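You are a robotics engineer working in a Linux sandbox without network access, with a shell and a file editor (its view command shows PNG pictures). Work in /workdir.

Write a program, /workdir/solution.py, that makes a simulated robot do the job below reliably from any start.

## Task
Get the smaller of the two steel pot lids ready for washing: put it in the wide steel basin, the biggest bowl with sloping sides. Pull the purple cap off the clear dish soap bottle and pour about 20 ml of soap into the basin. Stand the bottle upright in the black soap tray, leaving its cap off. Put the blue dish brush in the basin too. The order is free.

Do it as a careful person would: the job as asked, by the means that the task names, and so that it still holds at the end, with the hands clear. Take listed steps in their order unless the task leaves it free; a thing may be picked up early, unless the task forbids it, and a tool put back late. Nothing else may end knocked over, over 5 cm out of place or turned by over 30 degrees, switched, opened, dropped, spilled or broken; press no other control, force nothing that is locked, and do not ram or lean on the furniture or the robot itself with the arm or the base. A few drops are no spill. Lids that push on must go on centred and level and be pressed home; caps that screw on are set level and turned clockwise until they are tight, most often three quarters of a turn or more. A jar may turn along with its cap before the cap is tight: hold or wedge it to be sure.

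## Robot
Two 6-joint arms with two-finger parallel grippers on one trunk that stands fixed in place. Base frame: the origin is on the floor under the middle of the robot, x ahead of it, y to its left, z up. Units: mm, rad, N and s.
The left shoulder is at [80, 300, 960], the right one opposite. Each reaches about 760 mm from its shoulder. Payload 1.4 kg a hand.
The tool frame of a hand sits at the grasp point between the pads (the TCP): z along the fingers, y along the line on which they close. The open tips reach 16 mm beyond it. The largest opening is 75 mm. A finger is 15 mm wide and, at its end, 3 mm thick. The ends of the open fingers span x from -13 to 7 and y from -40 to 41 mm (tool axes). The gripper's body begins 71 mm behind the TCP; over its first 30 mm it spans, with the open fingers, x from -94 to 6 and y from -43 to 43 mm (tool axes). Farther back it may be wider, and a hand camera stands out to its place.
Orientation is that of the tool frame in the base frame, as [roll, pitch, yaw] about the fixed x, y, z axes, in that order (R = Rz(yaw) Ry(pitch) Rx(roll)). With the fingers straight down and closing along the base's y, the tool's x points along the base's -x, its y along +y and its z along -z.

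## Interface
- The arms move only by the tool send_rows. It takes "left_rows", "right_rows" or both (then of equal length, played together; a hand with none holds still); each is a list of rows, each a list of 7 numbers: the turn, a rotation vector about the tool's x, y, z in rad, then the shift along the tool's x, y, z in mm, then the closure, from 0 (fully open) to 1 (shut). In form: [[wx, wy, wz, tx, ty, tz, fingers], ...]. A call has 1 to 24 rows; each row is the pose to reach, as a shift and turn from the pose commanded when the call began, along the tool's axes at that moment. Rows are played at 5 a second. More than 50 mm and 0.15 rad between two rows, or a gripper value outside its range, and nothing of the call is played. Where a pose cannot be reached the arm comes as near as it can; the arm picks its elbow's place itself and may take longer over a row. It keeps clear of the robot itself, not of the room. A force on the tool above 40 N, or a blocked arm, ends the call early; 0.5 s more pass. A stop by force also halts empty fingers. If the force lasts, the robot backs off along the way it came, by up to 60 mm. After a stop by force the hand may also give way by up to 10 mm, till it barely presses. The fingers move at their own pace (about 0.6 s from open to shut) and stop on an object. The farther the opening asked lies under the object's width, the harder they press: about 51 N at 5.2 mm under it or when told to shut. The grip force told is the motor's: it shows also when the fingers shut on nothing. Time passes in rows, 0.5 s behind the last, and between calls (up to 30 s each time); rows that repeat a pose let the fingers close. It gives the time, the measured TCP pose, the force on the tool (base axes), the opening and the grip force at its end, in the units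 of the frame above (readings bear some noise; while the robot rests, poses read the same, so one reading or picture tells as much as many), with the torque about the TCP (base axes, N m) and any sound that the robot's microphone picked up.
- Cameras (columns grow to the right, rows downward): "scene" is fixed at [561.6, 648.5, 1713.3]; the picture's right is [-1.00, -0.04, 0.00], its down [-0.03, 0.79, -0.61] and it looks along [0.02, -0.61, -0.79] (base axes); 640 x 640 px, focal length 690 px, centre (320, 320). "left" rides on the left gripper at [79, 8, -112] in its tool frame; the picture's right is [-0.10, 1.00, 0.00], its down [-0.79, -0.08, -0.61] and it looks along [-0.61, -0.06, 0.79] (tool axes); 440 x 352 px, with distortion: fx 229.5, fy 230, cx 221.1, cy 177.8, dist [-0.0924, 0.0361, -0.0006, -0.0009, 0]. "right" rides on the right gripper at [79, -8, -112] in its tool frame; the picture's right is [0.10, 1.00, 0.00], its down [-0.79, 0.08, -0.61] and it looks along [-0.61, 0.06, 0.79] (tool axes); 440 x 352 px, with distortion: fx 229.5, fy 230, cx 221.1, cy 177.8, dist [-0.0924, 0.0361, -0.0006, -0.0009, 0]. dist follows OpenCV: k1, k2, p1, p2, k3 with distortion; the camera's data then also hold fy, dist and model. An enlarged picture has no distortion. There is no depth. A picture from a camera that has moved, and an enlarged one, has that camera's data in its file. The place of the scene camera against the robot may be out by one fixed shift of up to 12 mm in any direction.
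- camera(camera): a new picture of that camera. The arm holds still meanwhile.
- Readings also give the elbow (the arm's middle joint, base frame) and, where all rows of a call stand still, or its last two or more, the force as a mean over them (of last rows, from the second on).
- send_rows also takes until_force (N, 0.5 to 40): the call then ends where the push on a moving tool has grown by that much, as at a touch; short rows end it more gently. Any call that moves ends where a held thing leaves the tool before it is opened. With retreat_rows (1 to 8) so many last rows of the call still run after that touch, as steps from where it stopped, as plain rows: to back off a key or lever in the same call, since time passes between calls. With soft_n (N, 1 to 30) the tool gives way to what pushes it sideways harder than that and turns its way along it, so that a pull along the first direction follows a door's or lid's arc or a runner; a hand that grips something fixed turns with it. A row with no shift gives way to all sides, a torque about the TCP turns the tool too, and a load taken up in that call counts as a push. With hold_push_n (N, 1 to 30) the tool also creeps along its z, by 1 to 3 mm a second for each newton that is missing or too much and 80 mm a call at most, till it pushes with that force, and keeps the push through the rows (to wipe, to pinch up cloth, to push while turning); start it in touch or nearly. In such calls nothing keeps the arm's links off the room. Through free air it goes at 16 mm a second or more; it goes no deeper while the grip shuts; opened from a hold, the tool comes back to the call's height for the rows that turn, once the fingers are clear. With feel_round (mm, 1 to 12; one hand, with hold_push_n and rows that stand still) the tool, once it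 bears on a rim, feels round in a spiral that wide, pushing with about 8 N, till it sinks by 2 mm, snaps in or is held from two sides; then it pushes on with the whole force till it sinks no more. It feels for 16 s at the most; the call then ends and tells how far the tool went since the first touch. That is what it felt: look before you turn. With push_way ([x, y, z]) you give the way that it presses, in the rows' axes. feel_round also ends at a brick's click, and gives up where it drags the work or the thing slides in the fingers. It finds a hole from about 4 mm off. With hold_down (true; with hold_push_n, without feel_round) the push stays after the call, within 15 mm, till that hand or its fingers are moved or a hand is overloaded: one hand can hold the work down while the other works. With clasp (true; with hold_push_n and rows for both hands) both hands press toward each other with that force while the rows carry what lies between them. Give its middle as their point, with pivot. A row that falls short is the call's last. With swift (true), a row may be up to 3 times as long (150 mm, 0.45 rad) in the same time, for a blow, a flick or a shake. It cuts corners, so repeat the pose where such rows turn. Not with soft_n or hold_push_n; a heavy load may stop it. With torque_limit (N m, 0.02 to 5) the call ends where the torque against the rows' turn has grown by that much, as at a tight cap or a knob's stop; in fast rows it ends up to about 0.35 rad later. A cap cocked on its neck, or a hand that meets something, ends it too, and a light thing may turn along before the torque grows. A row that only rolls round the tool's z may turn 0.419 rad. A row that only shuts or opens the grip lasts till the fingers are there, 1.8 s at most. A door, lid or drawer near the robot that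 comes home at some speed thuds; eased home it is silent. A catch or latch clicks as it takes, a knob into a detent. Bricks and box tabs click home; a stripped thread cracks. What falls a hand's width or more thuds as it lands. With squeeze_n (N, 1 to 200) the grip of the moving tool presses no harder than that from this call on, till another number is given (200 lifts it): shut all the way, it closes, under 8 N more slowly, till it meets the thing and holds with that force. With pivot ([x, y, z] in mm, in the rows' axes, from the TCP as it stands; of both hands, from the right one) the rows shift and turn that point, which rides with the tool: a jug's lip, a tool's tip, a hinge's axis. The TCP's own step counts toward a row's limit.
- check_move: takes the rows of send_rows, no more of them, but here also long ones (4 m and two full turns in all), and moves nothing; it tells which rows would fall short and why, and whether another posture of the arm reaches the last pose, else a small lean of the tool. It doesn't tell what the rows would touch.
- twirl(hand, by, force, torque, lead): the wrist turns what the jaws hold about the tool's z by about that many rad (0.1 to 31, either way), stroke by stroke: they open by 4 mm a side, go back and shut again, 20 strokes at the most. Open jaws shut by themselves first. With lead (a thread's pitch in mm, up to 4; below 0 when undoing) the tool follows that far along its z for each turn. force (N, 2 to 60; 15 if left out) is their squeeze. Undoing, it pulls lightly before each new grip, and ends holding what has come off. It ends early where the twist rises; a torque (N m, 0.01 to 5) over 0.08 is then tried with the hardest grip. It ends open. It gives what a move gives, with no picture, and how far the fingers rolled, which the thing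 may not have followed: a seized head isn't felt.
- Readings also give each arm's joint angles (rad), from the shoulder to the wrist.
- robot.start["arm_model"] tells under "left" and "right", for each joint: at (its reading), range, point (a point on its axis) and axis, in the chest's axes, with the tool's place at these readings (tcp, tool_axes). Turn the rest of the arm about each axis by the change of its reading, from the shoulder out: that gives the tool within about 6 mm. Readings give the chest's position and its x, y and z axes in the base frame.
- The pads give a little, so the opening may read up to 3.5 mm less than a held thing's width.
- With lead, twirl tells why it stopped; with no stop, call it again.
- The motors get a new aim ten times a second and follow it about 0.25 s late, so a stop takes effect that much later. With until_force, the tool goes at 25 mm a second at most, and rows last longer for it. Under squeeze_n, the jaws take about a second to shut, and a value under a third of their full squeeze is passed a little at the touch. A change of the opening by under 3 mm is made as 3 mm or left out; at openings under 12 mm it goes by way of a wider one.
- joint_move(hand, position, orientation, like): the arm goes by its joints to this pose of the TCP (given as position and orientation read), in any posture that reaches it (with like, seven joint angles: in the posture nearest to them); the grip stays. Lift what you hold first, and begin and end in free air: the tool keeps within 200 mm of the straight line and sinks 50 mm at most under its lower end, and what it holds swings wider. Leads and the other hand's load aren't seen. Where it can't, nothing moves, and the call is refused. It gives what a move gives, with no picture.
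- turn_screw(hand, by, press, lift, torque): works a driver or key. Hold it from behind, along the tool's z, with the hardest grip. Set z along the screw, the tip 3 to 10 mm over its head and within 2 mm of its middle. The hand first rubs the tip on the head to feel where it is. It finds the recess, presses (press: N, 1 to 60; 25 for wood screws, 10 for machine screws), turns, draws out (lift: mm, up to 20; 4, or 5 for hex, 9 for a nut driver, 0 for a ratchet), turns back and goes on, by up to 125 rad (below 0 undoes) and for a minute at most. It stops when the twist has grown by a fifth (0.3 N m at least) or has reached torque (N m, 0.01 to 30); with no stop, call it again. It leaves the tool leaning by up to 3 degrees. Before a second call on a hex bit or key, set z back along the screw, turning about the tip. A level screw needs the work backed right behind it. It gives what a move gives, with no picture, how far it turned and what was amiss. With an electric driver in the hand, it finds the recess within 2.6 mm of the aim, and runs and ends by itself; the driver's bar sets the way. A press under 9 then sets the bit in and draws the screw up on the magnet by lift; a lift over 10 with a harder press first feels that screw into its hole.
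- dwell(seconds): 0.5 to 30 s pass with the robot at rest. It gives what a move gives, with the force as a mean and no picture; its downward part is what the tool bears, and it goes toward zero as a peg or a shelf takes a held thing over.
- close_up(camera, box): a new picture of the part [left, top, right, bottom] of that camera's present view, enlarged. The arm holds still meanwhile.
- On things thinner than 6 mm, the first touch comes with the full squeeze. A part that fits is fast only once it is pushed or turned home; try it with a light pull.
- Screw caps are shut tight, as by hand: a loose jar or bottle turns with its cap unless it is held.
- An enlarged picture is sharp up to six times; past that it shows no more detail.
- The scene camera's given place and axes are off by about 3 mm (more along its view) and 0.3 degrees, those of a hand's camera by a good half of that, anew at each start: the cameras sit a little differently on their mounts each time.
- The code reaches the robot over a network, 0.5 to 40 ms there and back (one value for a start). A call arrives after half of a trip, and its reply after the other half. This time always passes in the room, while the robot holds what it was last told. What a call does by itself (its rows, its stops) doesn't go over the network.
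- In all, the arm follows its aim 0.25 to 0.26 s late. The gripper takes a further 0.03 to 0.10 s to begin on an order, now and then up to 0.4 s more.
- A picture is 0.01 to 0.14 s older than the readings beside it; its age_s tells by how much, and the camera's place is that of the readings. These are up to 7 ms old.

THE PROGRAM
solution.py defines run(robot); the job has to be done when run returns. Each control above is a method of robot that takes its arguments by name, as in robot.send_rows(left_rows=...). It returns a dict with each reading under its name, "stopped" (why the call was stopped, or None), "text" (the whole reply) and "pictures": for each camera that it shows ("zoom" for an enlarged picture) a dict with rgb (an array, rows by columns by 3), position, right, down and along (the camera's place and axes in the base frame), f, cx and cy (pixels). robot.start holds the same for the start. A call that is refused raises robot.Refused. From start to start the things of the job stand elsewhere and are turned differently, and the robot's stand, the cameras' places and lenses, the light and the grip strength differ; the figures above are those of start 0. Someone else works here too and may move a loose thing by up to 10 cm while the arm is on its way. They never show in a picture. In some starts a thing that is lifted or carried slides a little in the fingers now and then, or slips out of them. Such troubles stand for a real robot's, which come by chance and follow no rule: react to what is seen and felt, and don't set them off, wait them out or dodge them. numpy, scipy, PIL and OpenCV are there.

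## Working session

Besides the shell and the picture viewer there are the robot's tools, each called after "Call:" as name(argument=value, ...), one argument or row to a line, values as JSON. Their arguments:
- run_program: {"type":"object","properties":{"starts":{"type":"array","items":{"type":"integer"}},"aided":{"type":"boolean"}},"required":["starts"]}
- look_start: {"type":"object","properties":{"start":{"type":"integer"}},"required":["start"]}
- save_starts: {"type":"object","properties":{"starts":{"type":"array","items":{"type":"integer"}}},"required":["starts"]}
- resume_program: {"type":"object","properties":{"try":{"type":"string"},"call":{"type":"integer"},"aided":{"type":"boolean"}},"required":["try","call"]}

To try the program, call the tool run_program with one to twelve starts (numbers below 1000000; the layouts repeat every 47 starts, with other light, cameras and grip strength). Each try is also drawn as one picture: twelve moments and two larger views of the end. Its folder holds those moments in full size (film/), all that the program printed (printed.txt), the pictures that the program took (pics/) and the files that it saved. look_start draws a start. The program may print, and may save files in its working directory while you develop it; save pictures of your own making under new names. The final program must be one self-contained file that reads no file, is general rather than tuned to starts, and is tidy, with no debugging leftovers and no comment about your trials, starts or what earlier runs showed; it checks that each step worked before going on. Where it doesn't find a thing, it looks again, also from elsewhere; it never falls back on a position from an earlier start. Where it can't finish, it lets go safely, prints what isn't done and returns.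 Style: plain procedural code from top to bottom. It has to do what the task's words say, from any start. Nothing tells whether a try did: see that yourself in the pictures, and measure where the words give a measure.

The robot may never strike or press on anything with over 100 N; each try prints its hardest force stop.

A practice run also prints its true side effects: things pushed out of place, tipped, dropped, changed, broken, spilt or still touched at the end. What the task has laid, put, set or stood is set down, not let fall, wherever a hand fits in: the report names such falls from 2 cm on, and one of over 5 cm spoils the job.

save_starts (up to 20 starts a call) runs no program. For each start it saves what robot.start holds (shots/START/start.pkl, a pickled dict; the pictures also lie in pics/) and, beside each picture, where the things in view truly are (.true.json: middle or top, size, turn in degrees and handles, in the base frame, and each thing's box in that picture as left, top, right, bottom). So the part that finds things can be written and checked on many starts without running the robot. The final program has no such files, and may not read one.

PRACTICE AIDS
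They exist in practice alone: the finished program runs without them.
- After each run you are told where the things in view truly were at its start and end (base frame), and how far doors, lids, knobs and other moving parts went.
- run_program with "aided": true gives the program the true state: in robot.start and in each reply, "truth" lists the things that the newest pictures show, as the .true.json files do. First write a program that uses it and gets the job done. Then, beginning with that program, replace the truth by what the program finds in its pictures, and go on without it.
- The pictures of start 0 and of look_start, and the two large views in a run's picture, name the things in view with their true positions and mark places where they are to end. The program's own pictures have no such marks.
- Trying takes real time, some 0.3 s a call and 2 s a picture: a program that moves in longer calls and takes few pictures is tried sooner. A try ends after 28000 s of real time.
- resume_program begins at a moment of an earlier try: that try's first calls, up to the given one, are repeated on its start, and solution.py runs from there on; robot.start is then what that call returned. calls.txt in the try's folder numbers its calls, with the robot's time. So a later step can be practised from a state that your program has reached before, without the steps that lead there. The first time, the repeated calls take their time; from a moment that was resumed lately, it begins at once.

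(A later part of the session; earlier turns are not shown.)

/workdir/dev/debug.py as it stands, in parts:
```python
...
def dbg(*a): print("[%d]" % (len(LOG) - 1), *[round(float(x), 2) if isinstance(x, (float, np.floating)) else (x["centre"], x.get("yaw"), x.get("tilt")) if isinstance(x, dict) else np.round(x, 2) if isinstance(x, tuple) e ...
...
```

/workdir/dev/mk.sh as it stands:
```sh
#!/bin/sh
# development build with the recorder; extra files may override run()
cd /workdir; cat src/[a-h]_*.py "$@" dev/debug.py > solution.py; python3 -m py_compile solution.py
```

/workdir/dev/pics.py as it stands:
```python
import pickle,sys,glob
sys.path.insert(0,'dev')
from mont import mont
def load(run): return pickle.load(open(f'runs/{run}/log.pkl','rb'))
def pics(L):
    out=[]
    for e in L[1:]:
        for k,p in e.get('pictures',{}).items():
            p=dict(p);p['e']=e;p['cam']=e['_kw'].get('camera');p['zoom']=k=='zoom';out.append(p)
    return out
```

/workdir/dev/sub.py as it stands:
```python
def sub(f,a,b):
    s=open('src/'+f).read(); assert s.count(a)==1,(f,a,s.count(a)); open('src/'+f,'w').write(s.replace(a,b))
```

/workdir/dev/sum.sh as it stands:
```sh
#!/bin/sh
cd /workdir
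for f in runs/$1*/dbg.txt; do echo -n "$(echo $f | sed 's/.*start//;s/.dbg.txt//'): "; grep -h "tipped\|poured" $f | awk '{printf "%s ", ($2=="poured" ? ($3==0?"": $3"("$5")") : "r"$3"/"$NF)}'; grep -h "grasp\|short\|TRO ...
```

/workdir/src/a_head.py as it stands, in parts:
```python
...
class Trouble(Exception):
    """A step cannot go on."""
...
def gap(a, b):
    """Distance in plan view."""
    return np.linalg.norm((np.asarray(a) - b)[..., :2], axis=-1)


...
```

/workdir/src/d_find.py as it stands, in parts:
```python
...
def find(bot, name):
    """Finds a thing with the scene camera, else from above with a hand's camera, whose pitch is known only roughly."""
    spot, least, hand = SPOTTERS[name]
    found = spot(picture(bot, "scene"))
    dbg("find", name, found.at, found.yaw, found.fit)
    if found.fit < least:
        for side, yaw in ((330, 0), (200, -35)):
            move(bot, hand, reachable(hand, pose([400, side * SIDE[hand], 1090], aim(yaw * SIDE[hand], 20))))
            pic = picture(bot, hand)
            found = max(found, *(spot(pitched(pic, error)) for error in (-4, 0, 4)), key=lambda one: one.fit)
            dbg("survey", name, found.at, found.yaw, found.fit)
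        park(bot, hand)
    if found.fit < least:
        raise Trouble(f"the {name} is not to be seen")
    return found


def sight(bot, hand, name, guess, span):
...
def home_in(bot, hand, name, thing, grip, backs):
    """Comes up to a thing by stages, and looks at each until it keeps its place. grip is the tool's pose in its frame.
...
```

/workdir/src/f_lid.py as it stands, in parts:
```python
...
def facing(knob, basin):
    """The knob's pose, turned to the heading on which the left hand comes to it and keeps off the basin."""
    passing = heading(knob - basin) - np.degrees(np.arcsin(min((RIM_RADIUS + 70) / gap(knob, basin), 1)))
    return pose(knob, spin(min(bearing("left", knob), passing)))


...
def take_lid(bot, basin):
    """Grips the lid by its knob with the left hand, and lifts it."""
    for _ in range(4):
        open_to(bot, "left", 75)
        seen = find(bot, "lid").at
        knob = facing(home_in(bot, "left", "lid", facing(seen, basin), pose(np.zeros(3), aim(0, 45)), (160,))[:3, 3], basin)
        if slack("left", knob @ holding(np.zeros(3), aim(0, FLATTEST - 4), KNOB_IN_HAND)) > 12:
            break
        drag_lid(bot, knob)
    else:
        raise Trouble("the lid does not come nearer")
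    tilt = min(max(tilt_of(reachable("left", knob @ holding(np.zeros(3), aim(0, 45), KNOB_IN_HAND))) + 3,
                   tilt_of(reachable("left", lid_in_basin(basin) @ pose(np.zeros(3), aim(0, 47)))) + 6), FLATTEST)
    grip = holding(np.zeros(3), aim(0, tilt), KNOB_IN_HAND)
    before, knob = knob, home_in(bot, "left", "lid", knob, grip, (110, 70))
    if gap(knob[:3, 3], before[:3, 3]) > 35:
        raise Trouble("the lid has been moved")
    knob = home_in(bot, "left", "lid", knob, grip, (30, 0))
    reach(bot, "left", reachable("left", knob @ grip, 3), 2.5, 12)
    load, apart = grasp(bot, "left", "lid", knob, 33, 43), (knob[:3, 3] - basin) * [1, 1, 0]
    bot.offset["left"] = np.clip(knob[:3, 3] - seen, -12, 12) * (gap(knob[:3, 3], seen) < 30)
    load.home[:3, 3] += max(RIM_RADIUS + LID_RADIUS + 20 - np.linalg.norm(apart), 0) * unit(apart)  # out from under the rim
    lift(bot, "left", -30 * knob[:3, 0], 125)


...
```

```bash
cd /workdir && cat dev/tr.py; python3 dev/tr.py 048_start45 140 160 left 'small steel lid' | cut -c1-200; python3 dev/tr.py 048_start33 158 176 left 'small steel lid' | cut -c1-200; grep -h "check basin\|lower\|down lid\|lid in\|find lid\|sight lid" runs/048_start45/dbg.txt runs/048_start33/dbg.txt
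```

```text
import sys;sys.path.insert(0,'dev')
from pics import *
import numpy as np
exec(open('src/a_head.py').read())
L=load(sys.argv[1]);h=sys.argv[4];name={"lid": "small steel lid", "bottle": "dish soap bottle", "brush": "dish brush", "cap": "bottle cap", "basin": "steel basin"}[sys.argv[5]]
f=lambda v:' '.join('%.0f'%x for x in v)
for e in L[int(sys.argv[2]):int(sys.argv[3])]:
    if e['_call']!='send_rows' or h+'_rows' not in e['_kw'] and len(sys.argv)<7: continue
    z=Rotation.from_euler('xyz',e[h+'_orientation']).as_matrix()[:,2]
    t=next((t for t in e.get('truth',[]) if t['name']==name),None)
    print(e['_n'],'/'.join(x[:9] for x in e['_from'][-4:-1]),f(e[h+'_position']),'y%.0f t%.0f w%.0f'%(heading(z),np.degrees(np.arccos(-z[2])),e[h+'_gripper_width']),'|',t and f(t['centre'])+' y%.0f t%s'%(t['yaw'],t.get('tilt')),'STOP' if e.get('stopped') else '')
[7] find lid [ 653.6 -266.3  908. ] 0 0.25
[60] lower 35.48 [ 0.  -0.1  7.2  7.4  7.1  7.2  5.7  5.2  0.6  0.1]
[77] check basin [2. 0. 0.] 0.35
[91] check basin [0. 2. 0.] 0.34
[113] lower 27.88 [0.  6.3 6.3 5.1 0.6 0.6]
[125] find lid [ 732.5 -267.6  908. ] 0 0.32
[132] sight lid [701.5 367.8 887.1] [-15.5   5.9 -20.9] [0. 0. 0.] 0.66
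[134] sight lid [691.2 366.9 894. ] [-10.3  -0.9   6.9] [0. 0. 0.] 0.63
[136] sight lid [693.9 366.4 893.3] [ 2.7 -0.5 -0.8] [0. 0. 0.] 0.59
[138] sight lid [697.6 365.4 895.3] [ 3.7 -1.1  2. ] [0. 0. 0.] 0.63
[140] sight lid [699.9 365.8 897.7] [2.3 0.4 2.4] [0. 0. 0.] 0.74
[148] check basin [ 2. -2.  0.] 0.54
[157] lower 31.05 [0.  7.3 5.5 7.6 3.9 1.4 1.2]
[159] down lid ([666.0, 121.0, 898.0], -62.0, 6)
[165] lid in 0.77 ([671.0, 119.0, 895.0], -62.0, 4)
[201] check basin [-2. -2.  0.] 0.57
[209] lower 44.69 [0.  6.5 6.7 3.8 4.3 1.1 1. ]
[7] find lid [664.3 434.9 908. ] 0 0.81
[53] lower 38.77 [0.  1.2 6.3 7.5 8.1 6.7 6.2 2.4 0.7]
[69] check basin [0. 2. 0.] 0.54
[82] check basin [0. 0. 0.] 0.55
[94] check basin [0. 0. 0.] 0.56
[109] check basin [0. 0. 0.] 0.55
[129] lower 45.34 [0.  1.8 0.2 0.2 0.2 0.4]
[141] find lid [664.3 434.9 908. ] 0 0.81
[143] sight lid [675.3 425.1 892.2] [ 11.   -9.8 -15.8] [0. 0. 0.] 0.69
[145] sight lid [660.7 421.7 901.1] [-14.6  -3.4   8.9] [0. 0. 0.] 0.63
[148] sight lid [666.3 421.3 901.5] [ 5.6 -0.4  0.4] [0. 0. 0.] 0.63
[151] sight lid [667.2 421.6 901.9] [0.9 0.3 0.4] [0. 0. 0.] 0.73
[153] sight lid [669.1 422.8 904.4] [1.9 1.3 2.5] [0. 0. 0.] 0.69
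[161] check basin [-2.  2.  0.] 0.45
[171] lower 42.14 [ 0.   2.8  2.3  1.2  0.   5.9  0.7 -1.4]
[173] down lid ([692.0, 64.0, 908.0], -140.0, 2)
[179] lid in 0.77 ([700.0, 57.0, 895.0], -140.0, 3)
[216] check basin [2. 2. 0.] 0.43
[223] lower 39.28 [ 0.   5.8 10.9  7.1  8.   0.5  0.3]Traceback (most recent call last):
  File "/workdir/dev/tr.py", line 5, in <module>
    L=load(sys.argv[1]);h=sys.argv[4];name={"lid": "small steel lid", "bottle": "dish soap bottle", "brush": "dish brush", "cap": "bottle cap", "basin": "steel basin"}[sys.argv[5]]
                                           ~~~~~~~~~~~~~~~~~~~~~~~~~~~~~~~~~~~~~~~~~~~~~~~~~~~~~~~~~~~~~~~~~~~~~~~~~~~~~~~~~~~~~~~~~~~~~~~~~~~~~~~~~~~~~~~~~~~~~~~~~~~~^^^^^^^^^^^^^
KeyError: 'small steel lid'
Traceback (most recent call last):
  File "/workdir/dev/tr.py", line 5, in <module>
    L=load(sys.argv[1]);h=sys.argv[4];name={"lid": "small steel lid", "bottle": "dish soap bottle", "brush": "dish brush", "cap": "bottle cap", "basin": "steel basin"}[sys.argv[5]]
                                           ~~~~~~~~~~~~~~~~~~~~~~~~~~~~~~~~~~~~~~~~~~~~~~~~~~~~~~~~~~~~~~~~~~~~~~~~~~~~~~~~~~~~~~~~~~~~~~~~~~~~~~~~~~~~~~~~~~~~~~~~~~~~^^^^^^^^^^^^^
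KeyError: 'small steel lid'
```

```bash
cd /workdir && python3 dev/tr.py 048_start45 140 162 left lid | cut -c1-200; python3 dev/tr.py 048_start33 158 176 left lid | cut -c1-200; grep -h "find\|survey" runs/048_start45/dbg.txt
```

```text
141 take_lid/reach/move 697 365 891 y6 t55 w75 | 693 367 887 y-39 t0 
142 lid_to_ba/take_lid/grasp 697 365 891 y6 t55 w39 | 693 367 887 y-39 t0 
143 lid_to_ba/take_lid/grasp 698 365 891 y6 t55 w39 | 693 367 887 y-39 t0 
144 take_lid/lift/move 687 364 922 y6 t52 w39 | 682 365 915 y-39 t3 
145 take_lid/lift/move 667 362 1018 y6 t55 w39 | 662 363 1013 y-39 t0 
146 lay_in_ba/reach/move 661 124 1034 y-15 t56 w39 | 656 123 1029 y-61 t2 
147 lay_in_ba/reach/move 660 125 1024 y-16 t55 w39 | 655 122 1020 y-61 t1 
149 set_down/reach/move 673 123 937 y-16 t50 w39 | 667 120 932 y-62 t6 
150 set_down/reach/move 672 122 933 y-16 t49 w39 | 667 120 928 y-62 t7 
151 set_down/reach/move 670 124 929 y-16 t48 w39 | 664 121 923 y-62 t8 
152 lower/shift/move 669 124 921 y-16 t48 w39 | 663 122 916 y-62 t8 
153 lower/shift/move 669 124 916 y-16 t48 w39 | 663 122 911 y-62 t8 
154 lower/shift/move 668 125 908 y-16 t48 w39 | 662 122 903 y-62 t8 
155 lower/shift/move 668 125 904 y-16 t48 w39 | 663 122 900 y-62 t8 
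156 lower/shift/move 671 124 903 y-16 t49 w39 | 665 121 898 y-62 t7 
157 lower/shift/move 672 124 902 y-16 t50 w39 | 667 121 898 y-62 t6 
158 set_down/shift/move 672 124 903 y-16 t50 w39 | 666 121 898 y-62 t6 
160 lay_in_ba/set_down/open_to 667 126 899 y-16 t48 w65 | 671 119 895 y-62 t4 
161 park/reach/move 652 133 1022 y-16 t50 w65 | 671 119 895 y-62 t4 
158 take_lid/lift/move 635 417 1022 y12 t57 w39 | 626 414 1011 y-111 t0 
159 lay_in_ba/reach/move 682 69 1038 y-19 t64 w39 | 673 71 1027 y-139 t7 
160 lay_in_ba/reach/move 686 66 1027 y-19 t62 w39 | 678 68 1016 y-139 t5 
162 set_down/reach/move 695 61 939 y-20 t56 w39 | 685 62 929 y-140 t2 
163 set_down/reach/move 693 66 929 y-19 t55 w39 | 683 67 918 y-140 t3 
164 set_down/reach/move 694 66 929 y-19 t55 w39 | 684 67 918 y-140 t3 
165 lower/shift/move 694 66 927 y-19 t55 w39 | 684 66 916 y-140 t3 
166 lower/shift/move 694 66 924 y-19 t55 w39 | 684 67 914 y-140 t3 
167 lower/shift/move 695 66 923 y-19 t56 w39 | 685 66 913 y-140 t2 
168 lower/shift/move 697 65 923 y-19 t56 w39 | 687 66 913 y-140 t2 
169 lower/shift/move 696 65 917 y-19 t57 w39 | 686 66 907 y-140 t2 
170 lower/shift/move 699 65 916 y-19 t58 w39 | 689 65 907 y-140 t2 
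171 lower/shift/move 702 64 918 y-19 t59 w39 | 692 64 908 y-140 t2 
172 set_down/shift/move 702 64 918 y-19 t59 w39 | 692 64 908 y-140 t2 
174 lay_in_ba/set_down/open_to 701 63 919 y-20 t59 w65 | 700 57 895 y-140 t3 
175 park/reach/move 684 71 1013 y-19 t61 w65 | 700 57 895 y-140 t3 
[6] find basin [694. 118. 951.] 0 0.69
[7] find lid [ 653.6 -266.3  908. ] 0 0.25
[9] survey lid [716.9 359.3 908. ] 0 0.62
[11] survey lid [716.9 359.3 908. ] 0 0.62
[13] find basin [694. 118. 951.] 0 0.69
[14] find cap [ 651.7  -53.3 1015. ] 0 0.93
[67] find basin [694. 118. 951.] 0 0.73
[104] find tray [ 616.  -274.3  863. ] 0.0 0.56
[123] find basin [694. 118. 951.] 0 0.74
[125] find lid [ 732.5 -267.6  908. ] 0 0.32
[127] survey lid [717.  361.9 908. ] 0 0.61
[129] survey lid [717.  361.9 908. ] 0 0.61
[164] find basin [680. 124. 951.] 0 0.69
[168] find basin [680. 124. 951.] 0 0.69
[169] find brush [ 575.4 -116.6  885. ] -2.0 0.95
[215] find brush [736.2 180.5 885. ] 140.0 0.92
```

View /workdir/runs/048_start45/film.png

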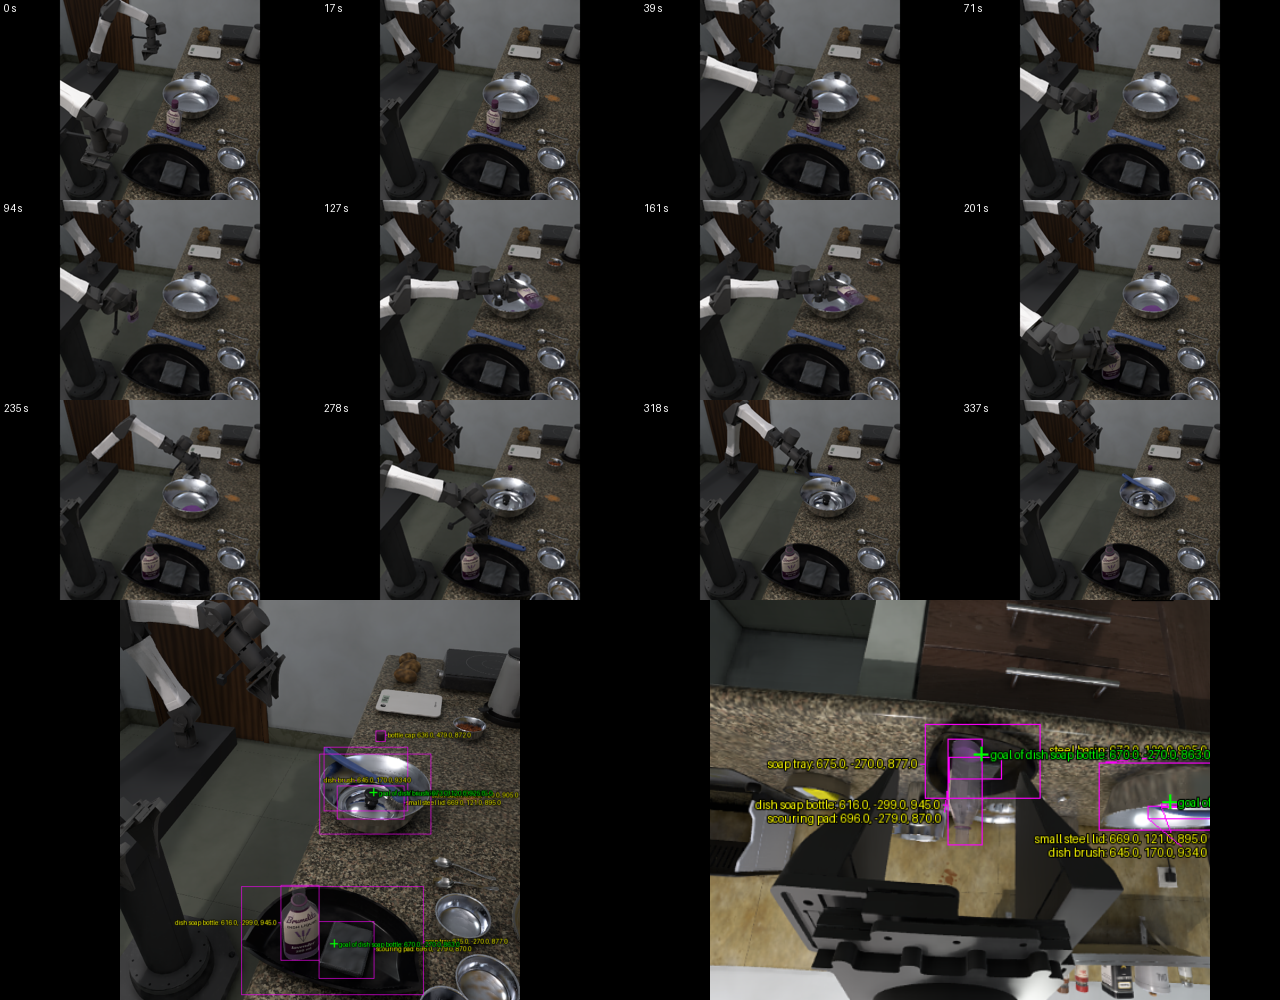

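```bash
cd /workdir && cat > /tmp/e.py <<'E'
import sys;sys.path.insert(0,'dev')
from sub import sub
sub('src/d_find.py','''    dbg("find", name, found.at, found.yaw, found.fit)
    if found.fit < least:
        for side''','''    dbg("find", name, found.at, found.yaw, found.fit)
    in_scene = found.fit >= least
    if not in_scene:
        for side''')
sub('src/d_find.py','''        raise Trouble(f"the {name} is not to be seen")
    return found
''','''        raise Trouble(f"the {name} is not to be seen")
    found.in_scene = in_scene
    return found
''')
sub('src/f_lid.py','''        seen = find(bot, "lid").at
        knob = facing(home_in(bot, "left", "lid", facing(seen, basin),''','''        seen = find(bot, "lid")
        knob = facing(home_in(bot, "left", "lid", facing(seen.at, basin),''')
sub('src/f_lid.py','''np.clip(knob[:3, 3] - seen, -12, 12) * (gap(knob[:3, 3], seen) < 30)''','''np.clip(knob[:3, 3] - seen.at, -12, 12) * (seen.in_scene and gap(knob[:3, 3], seen.at) < 30)''')
E
python3 /tmp/e.py; cat dev/sub.py; grep -n "in_scene" src/*.py; dev/mk.sh
```

```text
def sub(f,a,b):
    s=open('src/'+f).read(); assert s.count(a)==1,(f,a,s.count(a)); open('src/'+f,'w').write(s.replace(a,b))
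Traceback (most recent call last):
  File "/tmp/e.py", line 3, in <module>
    sub('src/d_find.py','''    dbg("find", name, found.at, found.yaw, found.fit)
    ~~~^^^^^^^^^^^^^^^^^^^^^^^^^^^^^^^^^^^^^^^^^^^^^^^^^^^^^^^^^^^^^^^^^^^^^^^^^
        if found.fit < least:
        ^^^^^^^^^^^^^^^^^^^^^
    ...<2 lines>...
        if not in_scene:
        ^^^^^^^^^^^^^^^^
            for side''')
            ^^^^^^^^^^^^
  File "/workdir/dev/sub.py", line 2, in sub
    s=open('src/'+f).read(); assert s.count(a)==1,(f,a,s.count(a)); open('src/'+f,'w').write(s.replace(a,b))
      ~~~~^^^^^^^^^^
FileNotFoundError: [Errno 2] No such file or directory: 'src/src/d_find.py'
```

Call:
run_program(
  starts=[100,101,102,103,104,105,106,107,108,109,110,111],
  aided=true,
)

```text
start 100: the program ran to its end; ended at 408 s after 256 calls; force stops 0; side effects: none; picture: runs/049_start100/film.png
truly, at the start (base frame, mm): small steel lid middle [628.0, 419.0, 887.0], turned -24.0 degrees; steel basin middle [640.0, 110.0, 905.0], turned -180.0 degrees; dish soap bottle middle [643.0, -64.0, 942.0], turned -8.0 degrees; black soap tray top [620.0, -270.0, 863.0], turned 180.0 degrees; dish brush middle [620.0, -130.0, 880.0], turned -180.0 degrees; soap tray middle [625.0, -269.0, 877.0], turned 180.0 degrees; scouring pad middle [646.0, -279.0, 870.0]; kitchen scale tare button middle [564.0, 675.0, 879.0], slid to -0.0 (shut 0.0, open 2.0); bottle cap middle [643.0, -64.0, 1015.0], turned -8.0 degrees; kitchen scale middle [650.0, 730.0, 869.0], turned -90.0 degrees; top drawer middle [779.0, -145.0, 724.0], slid to -0.0 (shut 0.0, open 515.0)
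truly, at the end (base frame, mm): small steel lid middle [639.0, 109.0, 895.0], turned -86.0 degrees; steel basin middle [643.0, 110.0, 905.0], turned 179.0 degrees; dish soap bottle middle [538.0, -246.0, 945.0], turned 34.0 degrees; black soap tray top [611.0, -267.0, 863.0], turned 179.0 degrees; dish brush middle [620.0, 140.0, 932.0], turned -15.0 degrees; soap tray middle [616.0, -267.0, 877.0], turned 179.0 degrees; scouring pad middle [638.0, -277.0, 870.0]; bottle cap middle [583.0, 544.0, 872.0], turned 180.0 degrees
truly, parts that move: kitchen scale tare button slides from 0 (shut) to 2 (open) mm: -0 at the start, -0 to -0 on the way, -0 at the end; top drawer slides from 0 (shut) to 515 (open) mm: -0 at the start, -0 to -0 on the way, -0 at the end; second drawer slides from 0 (shut) to 515 (open) mm: 0 at the start, 0 to 0 on the way, 0 at the end; kettle switch turns from 0 (shut) to 14 (open) degrees: 0 at the start, 0 to 0 on the way, 0 at the end; right low cupboard door turns from 0 (shut) to 108 (open) degrees: 0 at the start, 0 to 0 on the way, 0 at the end
  [153] STOP stopped in row 4 (left hand): the held thing left the tool; the commanded pose is now the measured one
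lid_to_basin: stopped in row 4 (left hand): the held thing left the tool; the commanded pose is now the measured one

start 101: the program ran to its end; ended at 322 s after 209 calls; force stops 0; side effects: none; picture: runs/049_start101/film.png
truly, at the start (base frame, mm): small steel lid middle [723.0, 396.0, 887.0], turned -8.0 degrees; steel basin middle [690.0, 160.0, 905.0], turned -180.0 degrees; dish soap bottle middle [650.0, -20.0, 942.0], turned 180.0 degrees; black soap tray top [670.0, -220.0, 863.0], turned 180.0 degrees; dish brush middle [670.0, -80.0, 880.0], turned -180.0 degrees; soap tray middle [675.0, -219.0, 877.0], turned 180.0 degrees; scouring pad middle [696.0, -229.0, 870.0]; kitchen scale tare button middle [614.0, 725.0, 879.0], slid to -0.0 (shut 0.0, open 2.0); bottle cap middle [650.0, -20.0, 1015.0], turned 180.0 degrees; kitchen scale middle [700.0, 780.0, 869.0], turned -90.0 degrees
truly, at the end (base frame, mm): small steel lid middle [686.0, 161.0, 895.0], turned -30.0 degrees; steel basin middle [690.0, 160.0, 905.0], turned 180.0 degrees; dish soap bottle middle [608.0, -228.0, 945.0], turned -150.0 degrees; black soap tray top [670.0, -220.0, 863.0], turned -180.0 degrees; dish brush middle [662.0, 201.0, 933.0], turned -12.0 degrees; soap tray middle [675.0, -219.0, 877.0], turned -180.0 degrees; bottle cap middle [641.0, 498.0, 872.0], turned -6.0 degrees; scouring pad middle [696.0, -229.0, 870.0]
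truly, parts that move: kitchen scale tare button slides from 0 (shut) to 2 (open) mm: -0 at the start, -0 to -0 on the way, -0 at the end; top drawer slides from 0 (shut) to 515 (open) mm: -0 at the start, -0 to -0 on the way, -0 at the end; second drawer slides from 0 (shut) to 515 (open) mm: 0 at the start, 0 to 0 on the way, 0 at the end; right low cupboard door turns from 0 (shut) to 108 (open) degrees: 0 at the start, 0 to 0 on the way, 0 at the end

start 102: the program ran to its end; ended at 348 s after 214 calls; force stops 0; side effects: small lid was dropped, not set down; small steel lid was let fall 11 cm into its place; picture: runs/049_start102/film.png
truly, at the start (base frame, mm): small steel lid middle [697.0, 457.0, 887.0], turned -109.0 degrees; steel basin middle [690.0, 110.0, 905.0], turned -180.0 degrees; dish soap bottle middle [592.0, -63.0, 942.0], turned -171.0 degrees; black soap tray top [670.0, -270.0, 863.0], turned 180.0 degrees; dish brush middle [670.0, -130.0, 880.0], turned -180.0 degrees; soap tray middle [675.0, -269.0, 877.0], turned 180.0 degrees; scouring pad middle [696.0, -279.0, 870.0]; bottle cap middle [592.0, -63.0, 1015.0], turned -171.0 degrees; kitchen scale middle [700.0, 730.0, 869.0], turned -90.0 degrees
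truly, at the end (base frame, mm): small steel lid middle [691.0, 113.0, 895.0], turned -128.0 degrees; steel basin middle [690.0, 110.0, 905.0], turned -180.0 degrees; dish soap bottle middle [627.0, -289.0, 945.0], turned -149.0 degrees; black soap tray top [670.0, -270.0, 863.0], turned -180.0 degrees; dish brush middle [670.0, 149.0, 935.0], turned -18.0 degrees; bottle cap middle [657.0, 292.0, 872.0], turned -9.0 degrees; soap tray middle [675.0, -270.0, 877.0], turned -180.0 degrees; scouring pad middle [697.0, -279.0, 870.0]
truly, parts that move: top drawer slides from 0 (shut) to 515 (open) mm: -0 at the start, -0 to -0 on the way, -0 at the end; right low cupboard door turns from 0 (shut) to 108 (open) degrees: 0 at the start, 0 to 0 on the way, 0 at the end; kettle switch turns from 0 (shut) to 14 (open) degrees: 0 at the start, 0 to 0 on the way, 0 at the end; second drawer slides from 0 (shut) to 515 (open) mm: 0 at the start, 0 to 0 on the way, 0 at the end
  [153] STOP stopped in row 14 (left hand): the held thing left the tool; the commanded pose is now the measured one
lid_to_basin: stopped in row 14 (left hand): the held thing left the tool; the commanded pose is now the measured one

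start 103: the program ran to its end; ended at 364 s after 231 calls; force stops 0; side effects: none; picture: runs/049_start103/film.png
truly, at the start (base frame, mm): small steel lid middle [660.0, 388.0, 887.0], turned 111.0 degrees; steel basin middle [690.0, 110.0, 905.0], turned -180.0 degrees; dish soap bottle middle [650.0, -70.0, 942.0], turned 180.0 degrees; dish brush middle [670.0, -130.0, 880.0], turned -180.0 degrees; soap tray middle [675.0, -269.0, 877.0], turned 180.0 degrees; scouring pad middle [696.0, -279.0, 870.0]; bottle cap middle [650.0, -70.0, 1015.0], turned 180.0 degrees; kitchen scale middle [700.0, 730.0, 869.0], turned -90.0 degrees
truly, at the end (base frame, mm): small steel lid middle [688.0, 109.0, 895.0], turned 86.0 degrees; steel basin middle [692.0, 110.0, 905.0], turned 179.0 degrees; dish soap bottle middle [618.0, -280.0, 945.0], turned -153.0 degrees; black soap tray top [670.0, -270.0, 863.0], turned 180.0 degrees; dish brush middle [668.0, 144.0, 932.0], turned -15.0 degrees; soap tray middle [675.0, -269.0, 877.0], turned 180.0 degrees; scouring pad middle [696.0, -279.0, 870.0]
truly, parts that move: top drawer slides from 0 (shut) to 515 (open) mm: -0 at the start, -0 to -0 on the way, -0 at the end; second drawer slides from 0 (shut) to 515 (open) mm: 0 at the start, 0 to 0 on the way, 0 at the end; right low cupboard door turns from 0 (shut) to 108 (open) degrees: 0 at the start, 0 to 0 on the way, 0 at the end

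start 104: the program ran to its end; ended at 386 s after 224 calls; force stops 0; side effects: none; picture: runs/049_start104/film.png
truly, at the start (base frame, mm): small steel lid middle [645.0, 393.0, 887.0], turned -89.0 degrees; steel basin middle [690.0, 60.0, 905.0], turned -180.0 degrees; dish soap bottle middle [607.0, -110.0, 942.0], turned -160.0 degrees; black soap tray top [670.0, -320.0, 863.0], turned 180.0 degrees; dish brush middle [670.0, -180.0, 880.0], turned -180.0 degrees; soap tray middle [675.0, -319.0, 877.0], turned 180.0 degrees; kitchen scale tare button middle [614.0, 625.0, 879.0], slid to -0.0 (shut 0.0, open 2.0); scouring pad middle [696.0, -329.0, 870.0]; bottle cap middle [607.0, -110.0, 1015.0], turned -160.0 degrees; kitchen scale middle [700.0, 680.0, 869.0], turned -90.0 degrees
truly, at the end (base frame, mm): small steel lid middle [686.0, 62.0, 895.0], turned -119.0 degrees; steel basin middle [690.0, 60.0, 905.0], turned 180.0 degrees; dish soap bottle middle [614.0, -323.0, 945.0], turned -142.0 degrees; black soap tray top [670.0, -320.0, 863.0], turned -180.0 degrees; dish brush middle [668.0, 108.0, 934.0], turned -22.0 degrees; soap tray middle [675.0, -320.0, 877.0], turned -180.0 degrees; scouring pad middle [696.0, -329.0, 870.0]; kitchen scale tare button middle [614.0, 625.0, 879.0], slid to -0.0 (shut 0.0, open 2.0)
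truly, parts that move: kitchen scale tare button slides from 0 (shut) to 2 (open) mm: -0 at the start, -0 to -0 on the way, -0 at the end; top drawer slides from 0 (shut) to 515 (open) mm: -0 at the start, -0 to -0 on the way, -0 at the end; right low cupboard door turns from 0 (shut) to 108 (open) degrees: 0 at the start, 0 to 0 on the way, 0 at the end; kettle switch turns from 0 (shut) to 14 (open) degrees: 0 at the start, 0 to 0 on the way, 0 at the end; second drawer slides from 0 (shut) to 515 (open) mm: 0 at the start, 0 to 0 on the way, 0 at the end

start 105: the program ran to its end; ended at 315 s after 197 calls; force stops 0; side effects: none; picture: runs/049_start105/film.png
truly, at the start (base frame, mm): small steel lid middle [682.0, 379.0, 887.0], turned -32.0 degrees; steel basin middle [673.0, 83.0, 905.0], turned 86.0 degrees; dish soap bottle middle [705.0, -111.0, 942.0], turned 89.0 degrees; black soap tray top [670.0, -320.0, 863.0], turned 180.0 degrees; dish brush middle [670.0, -180.0, 880.0], turned -180.0 degrees; soap tray middle [675.0, -319.0, 877.0], turned 180.0 degrees; scouring pad middle [696.0, -329.0, 870.0]; bottle cap middle [705.0, -111.0, 1015.0], turned 89.0 degrees; kitchen scale middle [700.0, 680.0, 869.0], turned -90.0 degrees
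truly, at the end (base frame, mm): small steel lid middle [669.0, 83.0, 895.0], turned -59.0 degrees; steel basin middle [673.0, 83.0, 905.0], turned 86.0 degrees; dish soap bottle middle [616.0, -336.0, 945.0], turned 111.0 degrees; black soap tray top [670.0, -320.0, 863.0], turned 180.0 degrees; dish brush middle [652.0, 121.0, 932.0], turned -19.0 degrees; bottle cap middle [616.0, 496.0, 872.0], turned -88.0 degrees; soap tray middle [675.0, -319.0, 877.0], turned 180.0 degrees; scouring pad middle [696.0, -329.0, 870.0]
truly, parts that move: top drawer slides from 0 (shut) to 515 (open) mm: -0 at the start, -0 to -0 on the way, -0 at the end; second drawer slides from 0 (shut) to 515 (open) mm: 0 at the start, 0 to 0 on the way, 0 at the end; kettle switch turns from 0 (shut) to 14 (open) degrees: 0 at the start, 0 to 0 on the way, 0 at the end; right low cupboard door turns from 0 (shut) to 108 (open) degrees: 0 at the start, 0 to 0 on the way, 0 at the end

start 106: the program ran to its end; ended at 550 s after 367 calls; force stops 0; side effects: none; picture: runs/049_start106/film.png
truly, at the start (base frame, mm): small steel lid middle [793.0, 391.0, 887.0], turned 6.0 degrees; steel basin middle [690.0, 160.0, 905.0], turned -180.0 degrees; dish soap bottle middle [657.0, -16.0, 942.0], turned 175.0 degrees; black soap tray top [670.0, -220.0, 863.0], turned 180.0 degrees; dish brush middle [670.0, -80.0, 880.0], turned -180.0 degrees; soap tray middle [675.0, -219.0, 877.0], turned 180.0 degrees; scouring pad middle [696.0, -229.0, 870.0]; bottle cap middle [657.0, -16.0, 1015.0], turned 175.0 degrees
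truly, at the end (base frame, mm): small steel lid middle [688.0, 164.0, 895.0], turned -20.0 degrees; steel basin middle [692.0, 163.0, 905.0], turned 175.0 degrees; dish soap bottle middle [617.0, -233.0, 945.0], turned -150.0 degrees; black soap tray top [670.0, -220.0, 863.0], turned 180.0 degrees; dish brush middle [662.0, 208.0, 933.0], turned -12.0 degrees; bottle cap middle [641.0, 472.0, 872.0], turned -9.0 degrees; soap tray middle [675.0, -219.0, 877.0], turned 180.0 degrees; scouring pad middle [696.0, -229.0, 870.0]
truly, parts that move: top drawer slides from 0 (shut) to 515 (open) mm: -0 at the start, -0 to -0 on the way, -0 at the end; second drawer slides from 0 (shut) to 515 (open) mm: 0 at the start, 0 to 0 on the way, 0 at the end; right low cupboard door turns from 0 (shut) to 108 (open) degrees: 0 at the start, 0 to 0 on the way, 0 at the end
  [28] STOP stopped in row 6 (right hand): the held thing left the tool; the commanded pose is now the measured one
pull_cap: stopped in row 6 (right hand): the held thing left the tool; the commanded pose is now the measured one
pull_cap: the bottle has slipped
pull_cap: the bottle has slipped
  [270] STOP stopped in row 1 (left hand): the held thing left the tool; the commanded pose is now the measured one
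lid_to_basin: stopped in row 1 (left hand): the held thing left the tool; the commanded pose is now the measured one

start 107: the program ran to its end; ended at 434 s after 264 calls; force stops 0; side effects: none; picture: runs/049_start107/film.png
truly, at the start (base frame, mm): small steel lid middle [810.0, 334.0, 887.0], turned -105.0 degrees; steel basin middle [740.0, 60.0, 905.0], turned -180.0 degrees; dish soap bottle middle [700.0, -120.0, 942.0], turned 180.0 degrees; black soap tray top [720.0, -320.0, 863.0], turned 180.0 degrees; dish brush middle [720.0, -180.0, 880.0], turned -180.0 degrees; soap tray middle [725.0, -319.0, 877.0], turned 180.0 degrees; scouring pad middle [746.0, -329.0, 870.0]; bottle cap middle [700.0, -120.0, 1015.0], turned 180.0 degrees
truly, at the end (base frame, mm): small steel lid middle [739.0, 58.0, 895.0], turned -128.0 degrees; steel basin middle [743.0, 59.0, 905.0], turned 180.0 degrees; dish soap bottle middle [674.0, -335.0, 945.0], turned -153.0 degrees; black soap tray top [720.0, -320.0, 863.0], turned -180.0 degrees; dish brush middle [719.0, 98.0, 932.0], turned -19.0 degrees; bottle cap middle [680.0, 451.0, 872.0], turned -13.0 degrees; soap tray middle [725.0, -319.0, 877.0], turned -180.0 degrees; scouring pad middle [746.0, -329.0, 870.0]
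truly, parts that move: top drawer slides from 0 (shut) to 515 (open) mm: -0 at the start, -0 to -0 on the way, -0 at the end; second drawer slides from 0 (shut) to 515 (open) mm: 0 at the start, 0 to 0 on the way, 0 at the end; right low cupboard door turns from 0 (shut) to 108 (open) degrees: 0 at the start, 0 to 0 on the way, 0 at the end

start 108: the program ran to its end; ended at 389 s after 237 calls; force stops 0; side effects: none; picture: runs/049_start108/film.png
truly, at the start (base frame, mm): small steel lid middle [682.0, 385.0, 887.0], turned 65.0 degrees; steel basin middle [640.0, 110.0, 905.0], turned -180.0 degrees; dish soap bottle middle [600.0, -70.0, 942.0], turned 180.0 degrees; black soap tray top [620.0, -270.0, 863.0], turned 180.0 degrees; dish brush middle [620.0, -130.0, 880.0], turned -180.0 degrees; soap tray middle [625.0, -269.0, 877.0], turned 180.0 degrees; scouring pad middle [646.0, -279.0, 870.0]; bottle cap middle [600.0, -70.0, 1015.0], turned 180.0 degrees; kitchen scale middle [650.0, 730.0, 869.0], turned -90.0 degrees; steel tumbler middle [810.0, -400.0, 911.0], turned 180.0 degrees; top drawer middle [779.0, -145.0, 724.0], slid to -0.0 (shut 0.0, open 515.0)
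truly, at the end (base frame, mm): small steel lid middle [635.0, 111.0, 896.0], turned 40.0 degrees; steel basin middle [640.0, 110.0, 905.0], turned -180.0 degrees; dish soap bottle middle [559.0, -262.0, 945.0], turned -153.0 degrees; black soap tray top [620.0, -270.0, 863.0], turned -180.0 degrees; dish brush middle [616.0, 152.0, 933.0], turned -18.0 degrees; soap tray middle [625.0, -269.0, 877.0], turned -180.0 degrees; bottle cap middle [579.0, 499.0, 872.0], turned -7.0 degrees; scouring pad middle [646.0, -279.0, 870.0]
truly, parts that move: top drawer slides from 0 (shut) to 515 (open) mm: -0 at the start, -0 to -0 on the way, -0 at the end; second drawer slides from 0 (shut) to 515 (open) mm: 0 at the start, 0 to 0 on the way, 0 at the end; right low cupboard door turns from 0 (shut) to 108 (open) degrees: 0 at the start, 0 to 0 on the way, 0 at the end; kettle switch turns from 0 (shut) to 14 (open) degrees: 0 at the start, 0 to 0 on the way, 0 at the end

start 109: the program ran to its end; ended at 396 s after 253 calls; force stops 0; side effects: none; picture: runs/049_start109/film.png
truly, at the start (base frame, mm): small steel lid middle [760.0, 315.0, 887.0], turned -63.0 degrees; steel basin middle [690.0, 60.0, 905.0], turned -180.0 degrees; dish soap bottle middle [648.0, -110.0, 942.0], turned 19.0 degrees; black soap tray top [670.0, -320.0, 863.0], turned 180.0 degrees; dish brush middle [670.0, -180.0, 880.0], turned -180.0 degrees; soap tray middle [675.0, -319.0, 877.0], turned 180.0 degrees; scouring pad middle [696.0, -329.0, 870.0]; bottle cap middle [648.0, -110.0, 1015.0], turned 19.0 degrees; kitchen scale tare button middle [614.0, 625.0, 879.0], slid to -0.0 (shut 0.0, open 2.0)
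truly, at the end (base frame, mm): small steel lid middle [688.0, 59.0, 895.0], turned -81.0 degrees; steel basin middle [690.0, 60.0, 905.0], turned 180.0 degrees; dish soap bottle middle [618.0, -335.0, 945.0], turned 35.0 degrees; black soap tray top [670.0, -320.0, 863.0], turned -180.0 degrees; dish brush middle [667.0, 100.0, 933.0], turned -18.0 degrees; bottle cap middle [625.0, 431.0, 872.0], turned 170.0 degrees; soap tray middle [675.0, -319.0, 877.0], turned -180.0 degrees; scouring pad middle [696.0, -329.0, 870.0]; kitchen scale tare button middle [614.0, 625.0, 879.0], slid to -0.0 (shut 0.0, open 2.0)
truly, parts that move: kitchen scale tare button slides from 0 (shut) to 2 (open) mm: -0 at the start, -0 to -0 on the way, -0 at the end; top drawer slides from 0 (shut) to 515 (open) mm: -0 at the start, -0 to -0 on the way, -0 at the end; second drawer slides from 0 (shut) to 515 (open) mm: 0 at the start, 0 to 0 on the way, 0 at the end; kettle switch turns from 0 (shut) to 14 (open) degrees: 0 at the start, 0 to 0 on the way, 0 at the end; right low cupboard door turns from 0 (shut) to 108 (open) degrees: 0 at the start, 0 to 0 on the way, 0 at the end

start 110: the program ran to its end; ended at 831 s after 589 calls; force stops 0; side effects: none; picture: runs/049_start110/film.png
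truly, at the start (base frame, mm): small steel lid middle [741.0, 401.0, 887.0], turned -77.0 degrees; steel basin middle [690.0, 110.0, 905.0], turned -180.0 degrees; dish soap bottle middle [633.0, -58.0, 942.0], turned 7.0 degrees; black soap tray top [670.0, -270.0, 863.0], turned 180.0 degrees; dish brush middle [670.0, -130.0, 880.0], turned -180.0 degrees; soap tray middle [675.0, -269.0, 877.0], turned 180.0 degrees; scouring pad middle [696.0, -279.0, 870.0]; bottle cap middle [633.0, -58.0, 1015.0], turned 7.0 degrees
truly, at the end (base frame, mm): small steel lid middle [826.0, 438.0, 887.0], turned -77.0 degrees; steel basin middle [689.0, 112.0, 905.0], turned -179.0 degrees; dish soap bottle middle [625.0, -295.0, 945.0], turned 31.0 degrees; black soap tray top [670.0, -270.0, 863.0], turned -180.0 degrees; dish brush middle [659.0, 142.0, 929.0], turned -16.0 degrees; bottle cap middle [628.0, 497.0, 872.0], turned -180.0 degrees; soap tray middle [675.0, -270.0, 877.0], turned -180.0 degrees; scouring pad middle [696.0, -279.0, 870.0]
truly, parts that move: top drawer slides from 0 (shut) to 515 (open) mm: -0 at the start, -0 to -0 on the way, -0 at the end; second drawer slides from 0 (shut) to 515 (open) mm: 0 at the start, 0 to 0 on the way, 0 at the end; right low cupboard door turns from 0 (shut) to 108 (open) degrees: 0 at the start, 0 to 0 on the way, 0 at the end; kettle switch turns from 0 (shut) to 14 (open) degrees: 0 at the start, 0 to 0 on the way, 0 at the end; kettle lid turns from 0 (shut) to 82 (open) degrees: -0 at the start, -0 to -0 on the way, -0 at the end
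lid_to_basin: the lid does not come nearer
lid_to_basin: the lid does not come nearer
lid_to_basin: the lid is not where it was
lid_to_basin: the lid is not where it was
lid_to_basin: the lid is not where it was
lid_to_basin: the lid is not where it was
brush_to_basin: the brush is not to be seen in the basin
brush_to_basin: the brush is not where it was
brush_to_basin: the brush is not where it was
brush_to_basin: the brush is not where it was
brush_to_basin: the brush is not where it was
brush_to_basin: a place is beyond the right arm's reach
Not done: put the lid in the basin
Not done: put the brush in the basin

start 111: the program ran to its end; ended at 461 s after 308 calls; force stops 0; side effects: none; picture: runs/049_start111/film.png
truly, at the start (base frame, mm): small steel lid middle [745.0, 323.0, 887.0], turned -64.0 degrees; steel basin middle [690.0, 60.0, 905.0], turned -180.0 degrees; dish soap bottle middle [597.0, -112.0, 942.0], turned 167.0 degrees; black soap tray top [670.0, -320.0, 863.0], turned 180.0 degrees; dish brush middle [670.0, -180.0, 880.0], turned -180.0 degrees; soap tray middle [675.0, -319.0, 877.0], turned 180.0 degrees; scouring pad middle [696.0, -329.0, 870.0]; bottle cap middle [597.0, -112.0, 1015.0], turned 167.0 degrees; kitchen scale tare button middle [614.0, 625.0, 879.0], slid to -0.0 (shut 0.0, open 2.0)
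truly, at the end (base frame, mm): small steel lid middle [692.0, 63.0, 895.0], turned -88.0 degrees; steel basin middle [694.0, 60.0, 905.0], turned 179.0 degrees; dish soap bottle middle [621.0, -336.0, 945.0], turned -147.0 degrees; black soap tray top [670.0, -320.0, 863.0], turned -180.0 degrees; dish brush middle [674.0, 100.0, 933.0], turned -22.0 degrees; bottle cap middle [641.0, 444.0, 872.0], turned -14.0 degrees; soap tray middle [675.0, -320.0, 877.0], turned -180.0 degrees; scouring pad middle [696.0, -329.0, 870.0]; kitchen scale tare button middle [614.0, 625.0, 879.0], slid to -0.0 (shut 0.0, open 2.0)
truly, parts that move: kitchen scale tare button slides from 0 (shut) to 2 (open) mm: -0 at the start, -0 to -0 on the way, -0 at the end; top drawer slides from 0 (shut) to 515 (open) mm: -0 at the start, -0 to -0 on the way, -0 at the end; right low cupboard door turns from 0 (shut) to 108 (open) degrees: 0 at the start, 0 to 0 on the way, 0 at the end; second drawer slides from 0 (shut) to 515 (open) mm: 0 at the start, 0 to 0 on the way, 0 at the end
  [174] STOP stopped in row 5 (left hand): the held thing left the tool; the commanded pose is now the measured one
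lid_to_basin: stopped in row 5 (left hand): the held thing left the tool; the commanded pose is now the measured one
  [198] STOP stopped in row 5 (left hand): the held thing left the tool; the commanded pose is now the measured one
lid_to_basin: stopped in row 5 (left hand): the held thing left the tool; the commanded pose is now the measured one
```

```bash
cd /workdir; sed -i "s#sub('src/#sub('#" /tmp/e.py; python3 /tmp/e.py; dev/sum.sh 049; for s in 100:146:156 102:146:156 106:264:272 111:168:176 111:192:200; do IFS=: read a b c <<< "$s"; done 2>/dev/null; for s in "100 148 156" "102 146 156" "106 264 272" "111 169 176" "111 193 200"; do set -- $s; echo start $1; python3 dev/tr.py 049_start$1 $2 $3 left lid; done
```

```text
100:  r95.5/93) 0.53(0.53) r101.0/99) 6.83(6.3) r104.13/102) 16.8(9.97) bo41.2 bo25.1 li39.3 TROUBLE:listopped li39.3 br15.8 short:le5.37 br23.8 
101:  r95.5/93)  r101.0/96) 20.48(20.48) bo41.5 bo25.2 short:ri10.23 li39.4 br16.2 short:le3.57 br23.2 
102:  r95.5/94) 0.53(0.53) r101.0/100) 0.53(-6.3) r106.5/105) 18.12(nan) bo40.6 short:le4.5 bo25.2 short:le4.98 li39.7 TROUBLE:listopped br15.7 br23.5 
103:  r95.5/93)  r101.0/99) 8.4(8.4) r103.31/101) 16.8(8.4) bo40.9 bo25.2 short:ri4.12 short:ri5.7 short:ri8.9 li39.4 br16.1 br23.8 
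104:  r95.5/90)  r101.0/95)  r106.5/101) 12.08(12.08) r107.09/101) 20.48(8.4) bo41.3 bo25.5 OUT:OFREACH short:ri4.99 li39.3 br15.8 br22.3 
105:  r95.5/101) 9.97(9.97) r97.07/103) 17.85(7.88) bo62.6 bo25.2 li39.4 br15.6 br23.2 
106:  r95.5/95) 2.1(2.1) r100.77/100) 10.5(8.4) r102.42/101) 21.52(11.03) bo41.9 TROUBLE:pustopped bo41.9 TROUBLE:puthe short:ri7.2 bo48.6 TROUBLE:puthe bo41.6 bo25.3 drag:ti51.08 li39.2 TROUBLE:listopped li39.2 br15.8 br21.4 
107:  r95.5/93) 1.05(1.05) r101.0/98) 7.35(6.3) r103.97/101) 15.75(8.4) r103.98/101) 20.48(4.73) bo41.6 bo25.9 short:ri4.66 short:ri6.79 drag:ti53.0 li39.5 short:le5.29 br15.4 br23.1 
108:  r95.5/91) 0.53(0.53) r101.0/97) 2.1(1.58) r106.35/101) 14.18(12.08) r106.28/101) 19.95(5.78) bo41.3 bo25.3 short:ri5.82 li39.8 br15.7 br23.0 
109:  r95.5/95)  r101.0/100) 12.08(12.08) r101.59/100) 17.33(5.25) bo41.2 bo25.2 short:ri4.5 drag:ti45.0 li39.3 br15.6 br23.0 
110:  r95.5/100) 8.93(8.93) r97.57/102) 18.38(9.45) bo41.1 bo25.6 short:ri4.35 short:ri6.71 drag:ti60.0 drag:ti61.0 drag:ti61.0 drag:ti61.0 TROUBLE:lithe drag:ti61.0 short:le11.08 drag:ti61.0 drag:ti61.0 drag:ti61.0 TROUBLE:lithe TROUBLE:lithe drag:ti61.0 drag:ti61.0 drag:ti61.0 TROUBLE:lithe TROUBLE:lithe TROUBLE:lithe br15.8 br22.9 TROUBLE:brthe TROUBLE:brthe TROUBLE:brthe TROUBLE:brthe TROUBLE:brthe TROUBLE:bra 
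111:  r95.5/92)  r101.0/97)  r106.5/102) 21.0(21.0) bo40.8 short:le4.83 bo25.6 drag:ti45.0 li39.0 TROUBLE:listopped li39.2 TROUBLE:listopped li39.0 short:ri14.92 br21.6 br23.8 
start 100
148 take_lid/reach/move 636 417 885 y14 t49 w75 | 628 419 887 y-24 t0 
149 take_lid/reach/move 632 416 880 y14 t48 w75 | 628 419 887 y-24 t0 
150 lid_to_ba/take_lid/grasp 634 418 882 y14 t49 w40 | 628 420 887 y-24 t0 
151 lid_to_ba/take_lid/grasp 634 418 882 y14 t49 w39 | 628 420 887 y-24 t0 
152 take_lid/lift/move 621 415 918 y14 t45 w39 | 615 417 921 y-24 t4 
153 take_lid/lift/move 615 413 985 y14 t49 w0 | 616 425 887 y-55 t0 STOP
154 attempt/recover/open_to 615 412 985 y14 t49 w30 | 616 425 887 y-55 t0 
155 park/reach/move 598 409 1061 y14 t48 w30 | 616 425 887 y-55 t0 
start 102
146 home_in/reach/move 693 458 898 y14 t56 w75 | 697 457 887 y-109 t0 
148 take_lid/reach/move 693 458 905 y14 t55 w75 | 697 457 887 y-109 t0 
149 lid_to_ba/take_lid/grasp 693 458 906 y14 t55 w40 | 697 457 887 y-109 t0 
150 lid_to_ba/take_lid/grasp 693 458 906 y14 t55 w40 | 697 457 887 y-109 t0 
151 take_lid/lift/move 683 457 950 y14 t53 w40 | 687 454 913 y-108 t4 
152 take_lid/lift/move 664 451 1028 y14 t55 w40 | 669 449 991 y-108 t6 
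153 lay_in_ba/reach/move 671 116 1064 y-16 t60 w0 | 693 113 895 y-128 t4 STOP
154 attempt/recover/open_to 671 116 1064 y-16 t60 w30 | 693 113 895 y-128 t4 
155 recover/park/move 346 318 1032 y0 t41 w30 | 693 113 895 y-128 t4 
start 106
264 home_in/reach/move 699 373 913 y6 t57 w75 | 701 368 887 y-1 t0 
266 take_lid/reach/move 700 371 911 y4 t56 w75 | 701 368 887 y-1 t0 
267 lid_to_ba/take_lid/grasp 702 371 913 y4 t56 w39 | 701 367 887 y-1 t0 
268 lid_to_ba/take_lid/grasp 702 371 913 y4 t56 w39 | 701 367 887 y-1 t0 
269 take_lid/lift/move 692 378 944 y4 t52 w36 | 695 374 893 y0 t6 
270 take_lid/lift/move 696 380 955 y4 t54 w0 | 695 369 887 y-1 t0 STOP
271 attempt/recover/open_to 696 380 956 y4 t54 w30 | 695 369 887 y-1 t0 
start 111
169 take_lid/reach/move 697 321 904 y0 t58 w74 | 695 328 887 y-58 t0 
170 take_lid/reach/move 698 325 905 y1 t58 w74 | 695 328 887 y-58 t0 
171 lid_to_ba/take_lid/grasp 698 325 904 y0 t58 w39 | 695 325 887 y-58 t0 
172 lid_to_ba/take_lid/grasp 698 325 904 y0 t58 w39 | 695 325 887 y-58 t0 
173 take_lid/lift/move 688 324 935 y0 t55 w39 | 684 325 916 y-59 t3 
174 take_lid/lift/move 670 322 1040 y0 t60 w0 | 670 335 887 y-9 t0 STOP
175 attempt/recover/open_to 670 322 1040 y0 t60 w30 | 670 335 887 y-9 t0 
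start 111
193 take_lid/reach/move 673 330 905 y1 t58 w75 | 670 335 887 y-9 t0 
194 take_lid/reach/move 672 331 905 y1 t58 w75 | 670 335 887 y-9 t0 
195 lid_to_ba/take_lid/grasp 672 332 904 y1 t58 w39 | 670 332 887 y-9 t0 
196 lid_to_ba/take_lid/grasp 672 332 905 y1 t58 w39 | 670 332 887 y-9 t0 
197 take_lid/lift/move 661 332 937 y1 t55 w39 | 658 331 918 y-9 t3 
198 take_lid/lift/move 646 331 1041 y1 t60 w0 | 654 346 887 y-61 t1 STOP
199 attempt/recover/open_to 646 330 1041 y1 t60 w30 | 654 346 887 y-62 t0 
```

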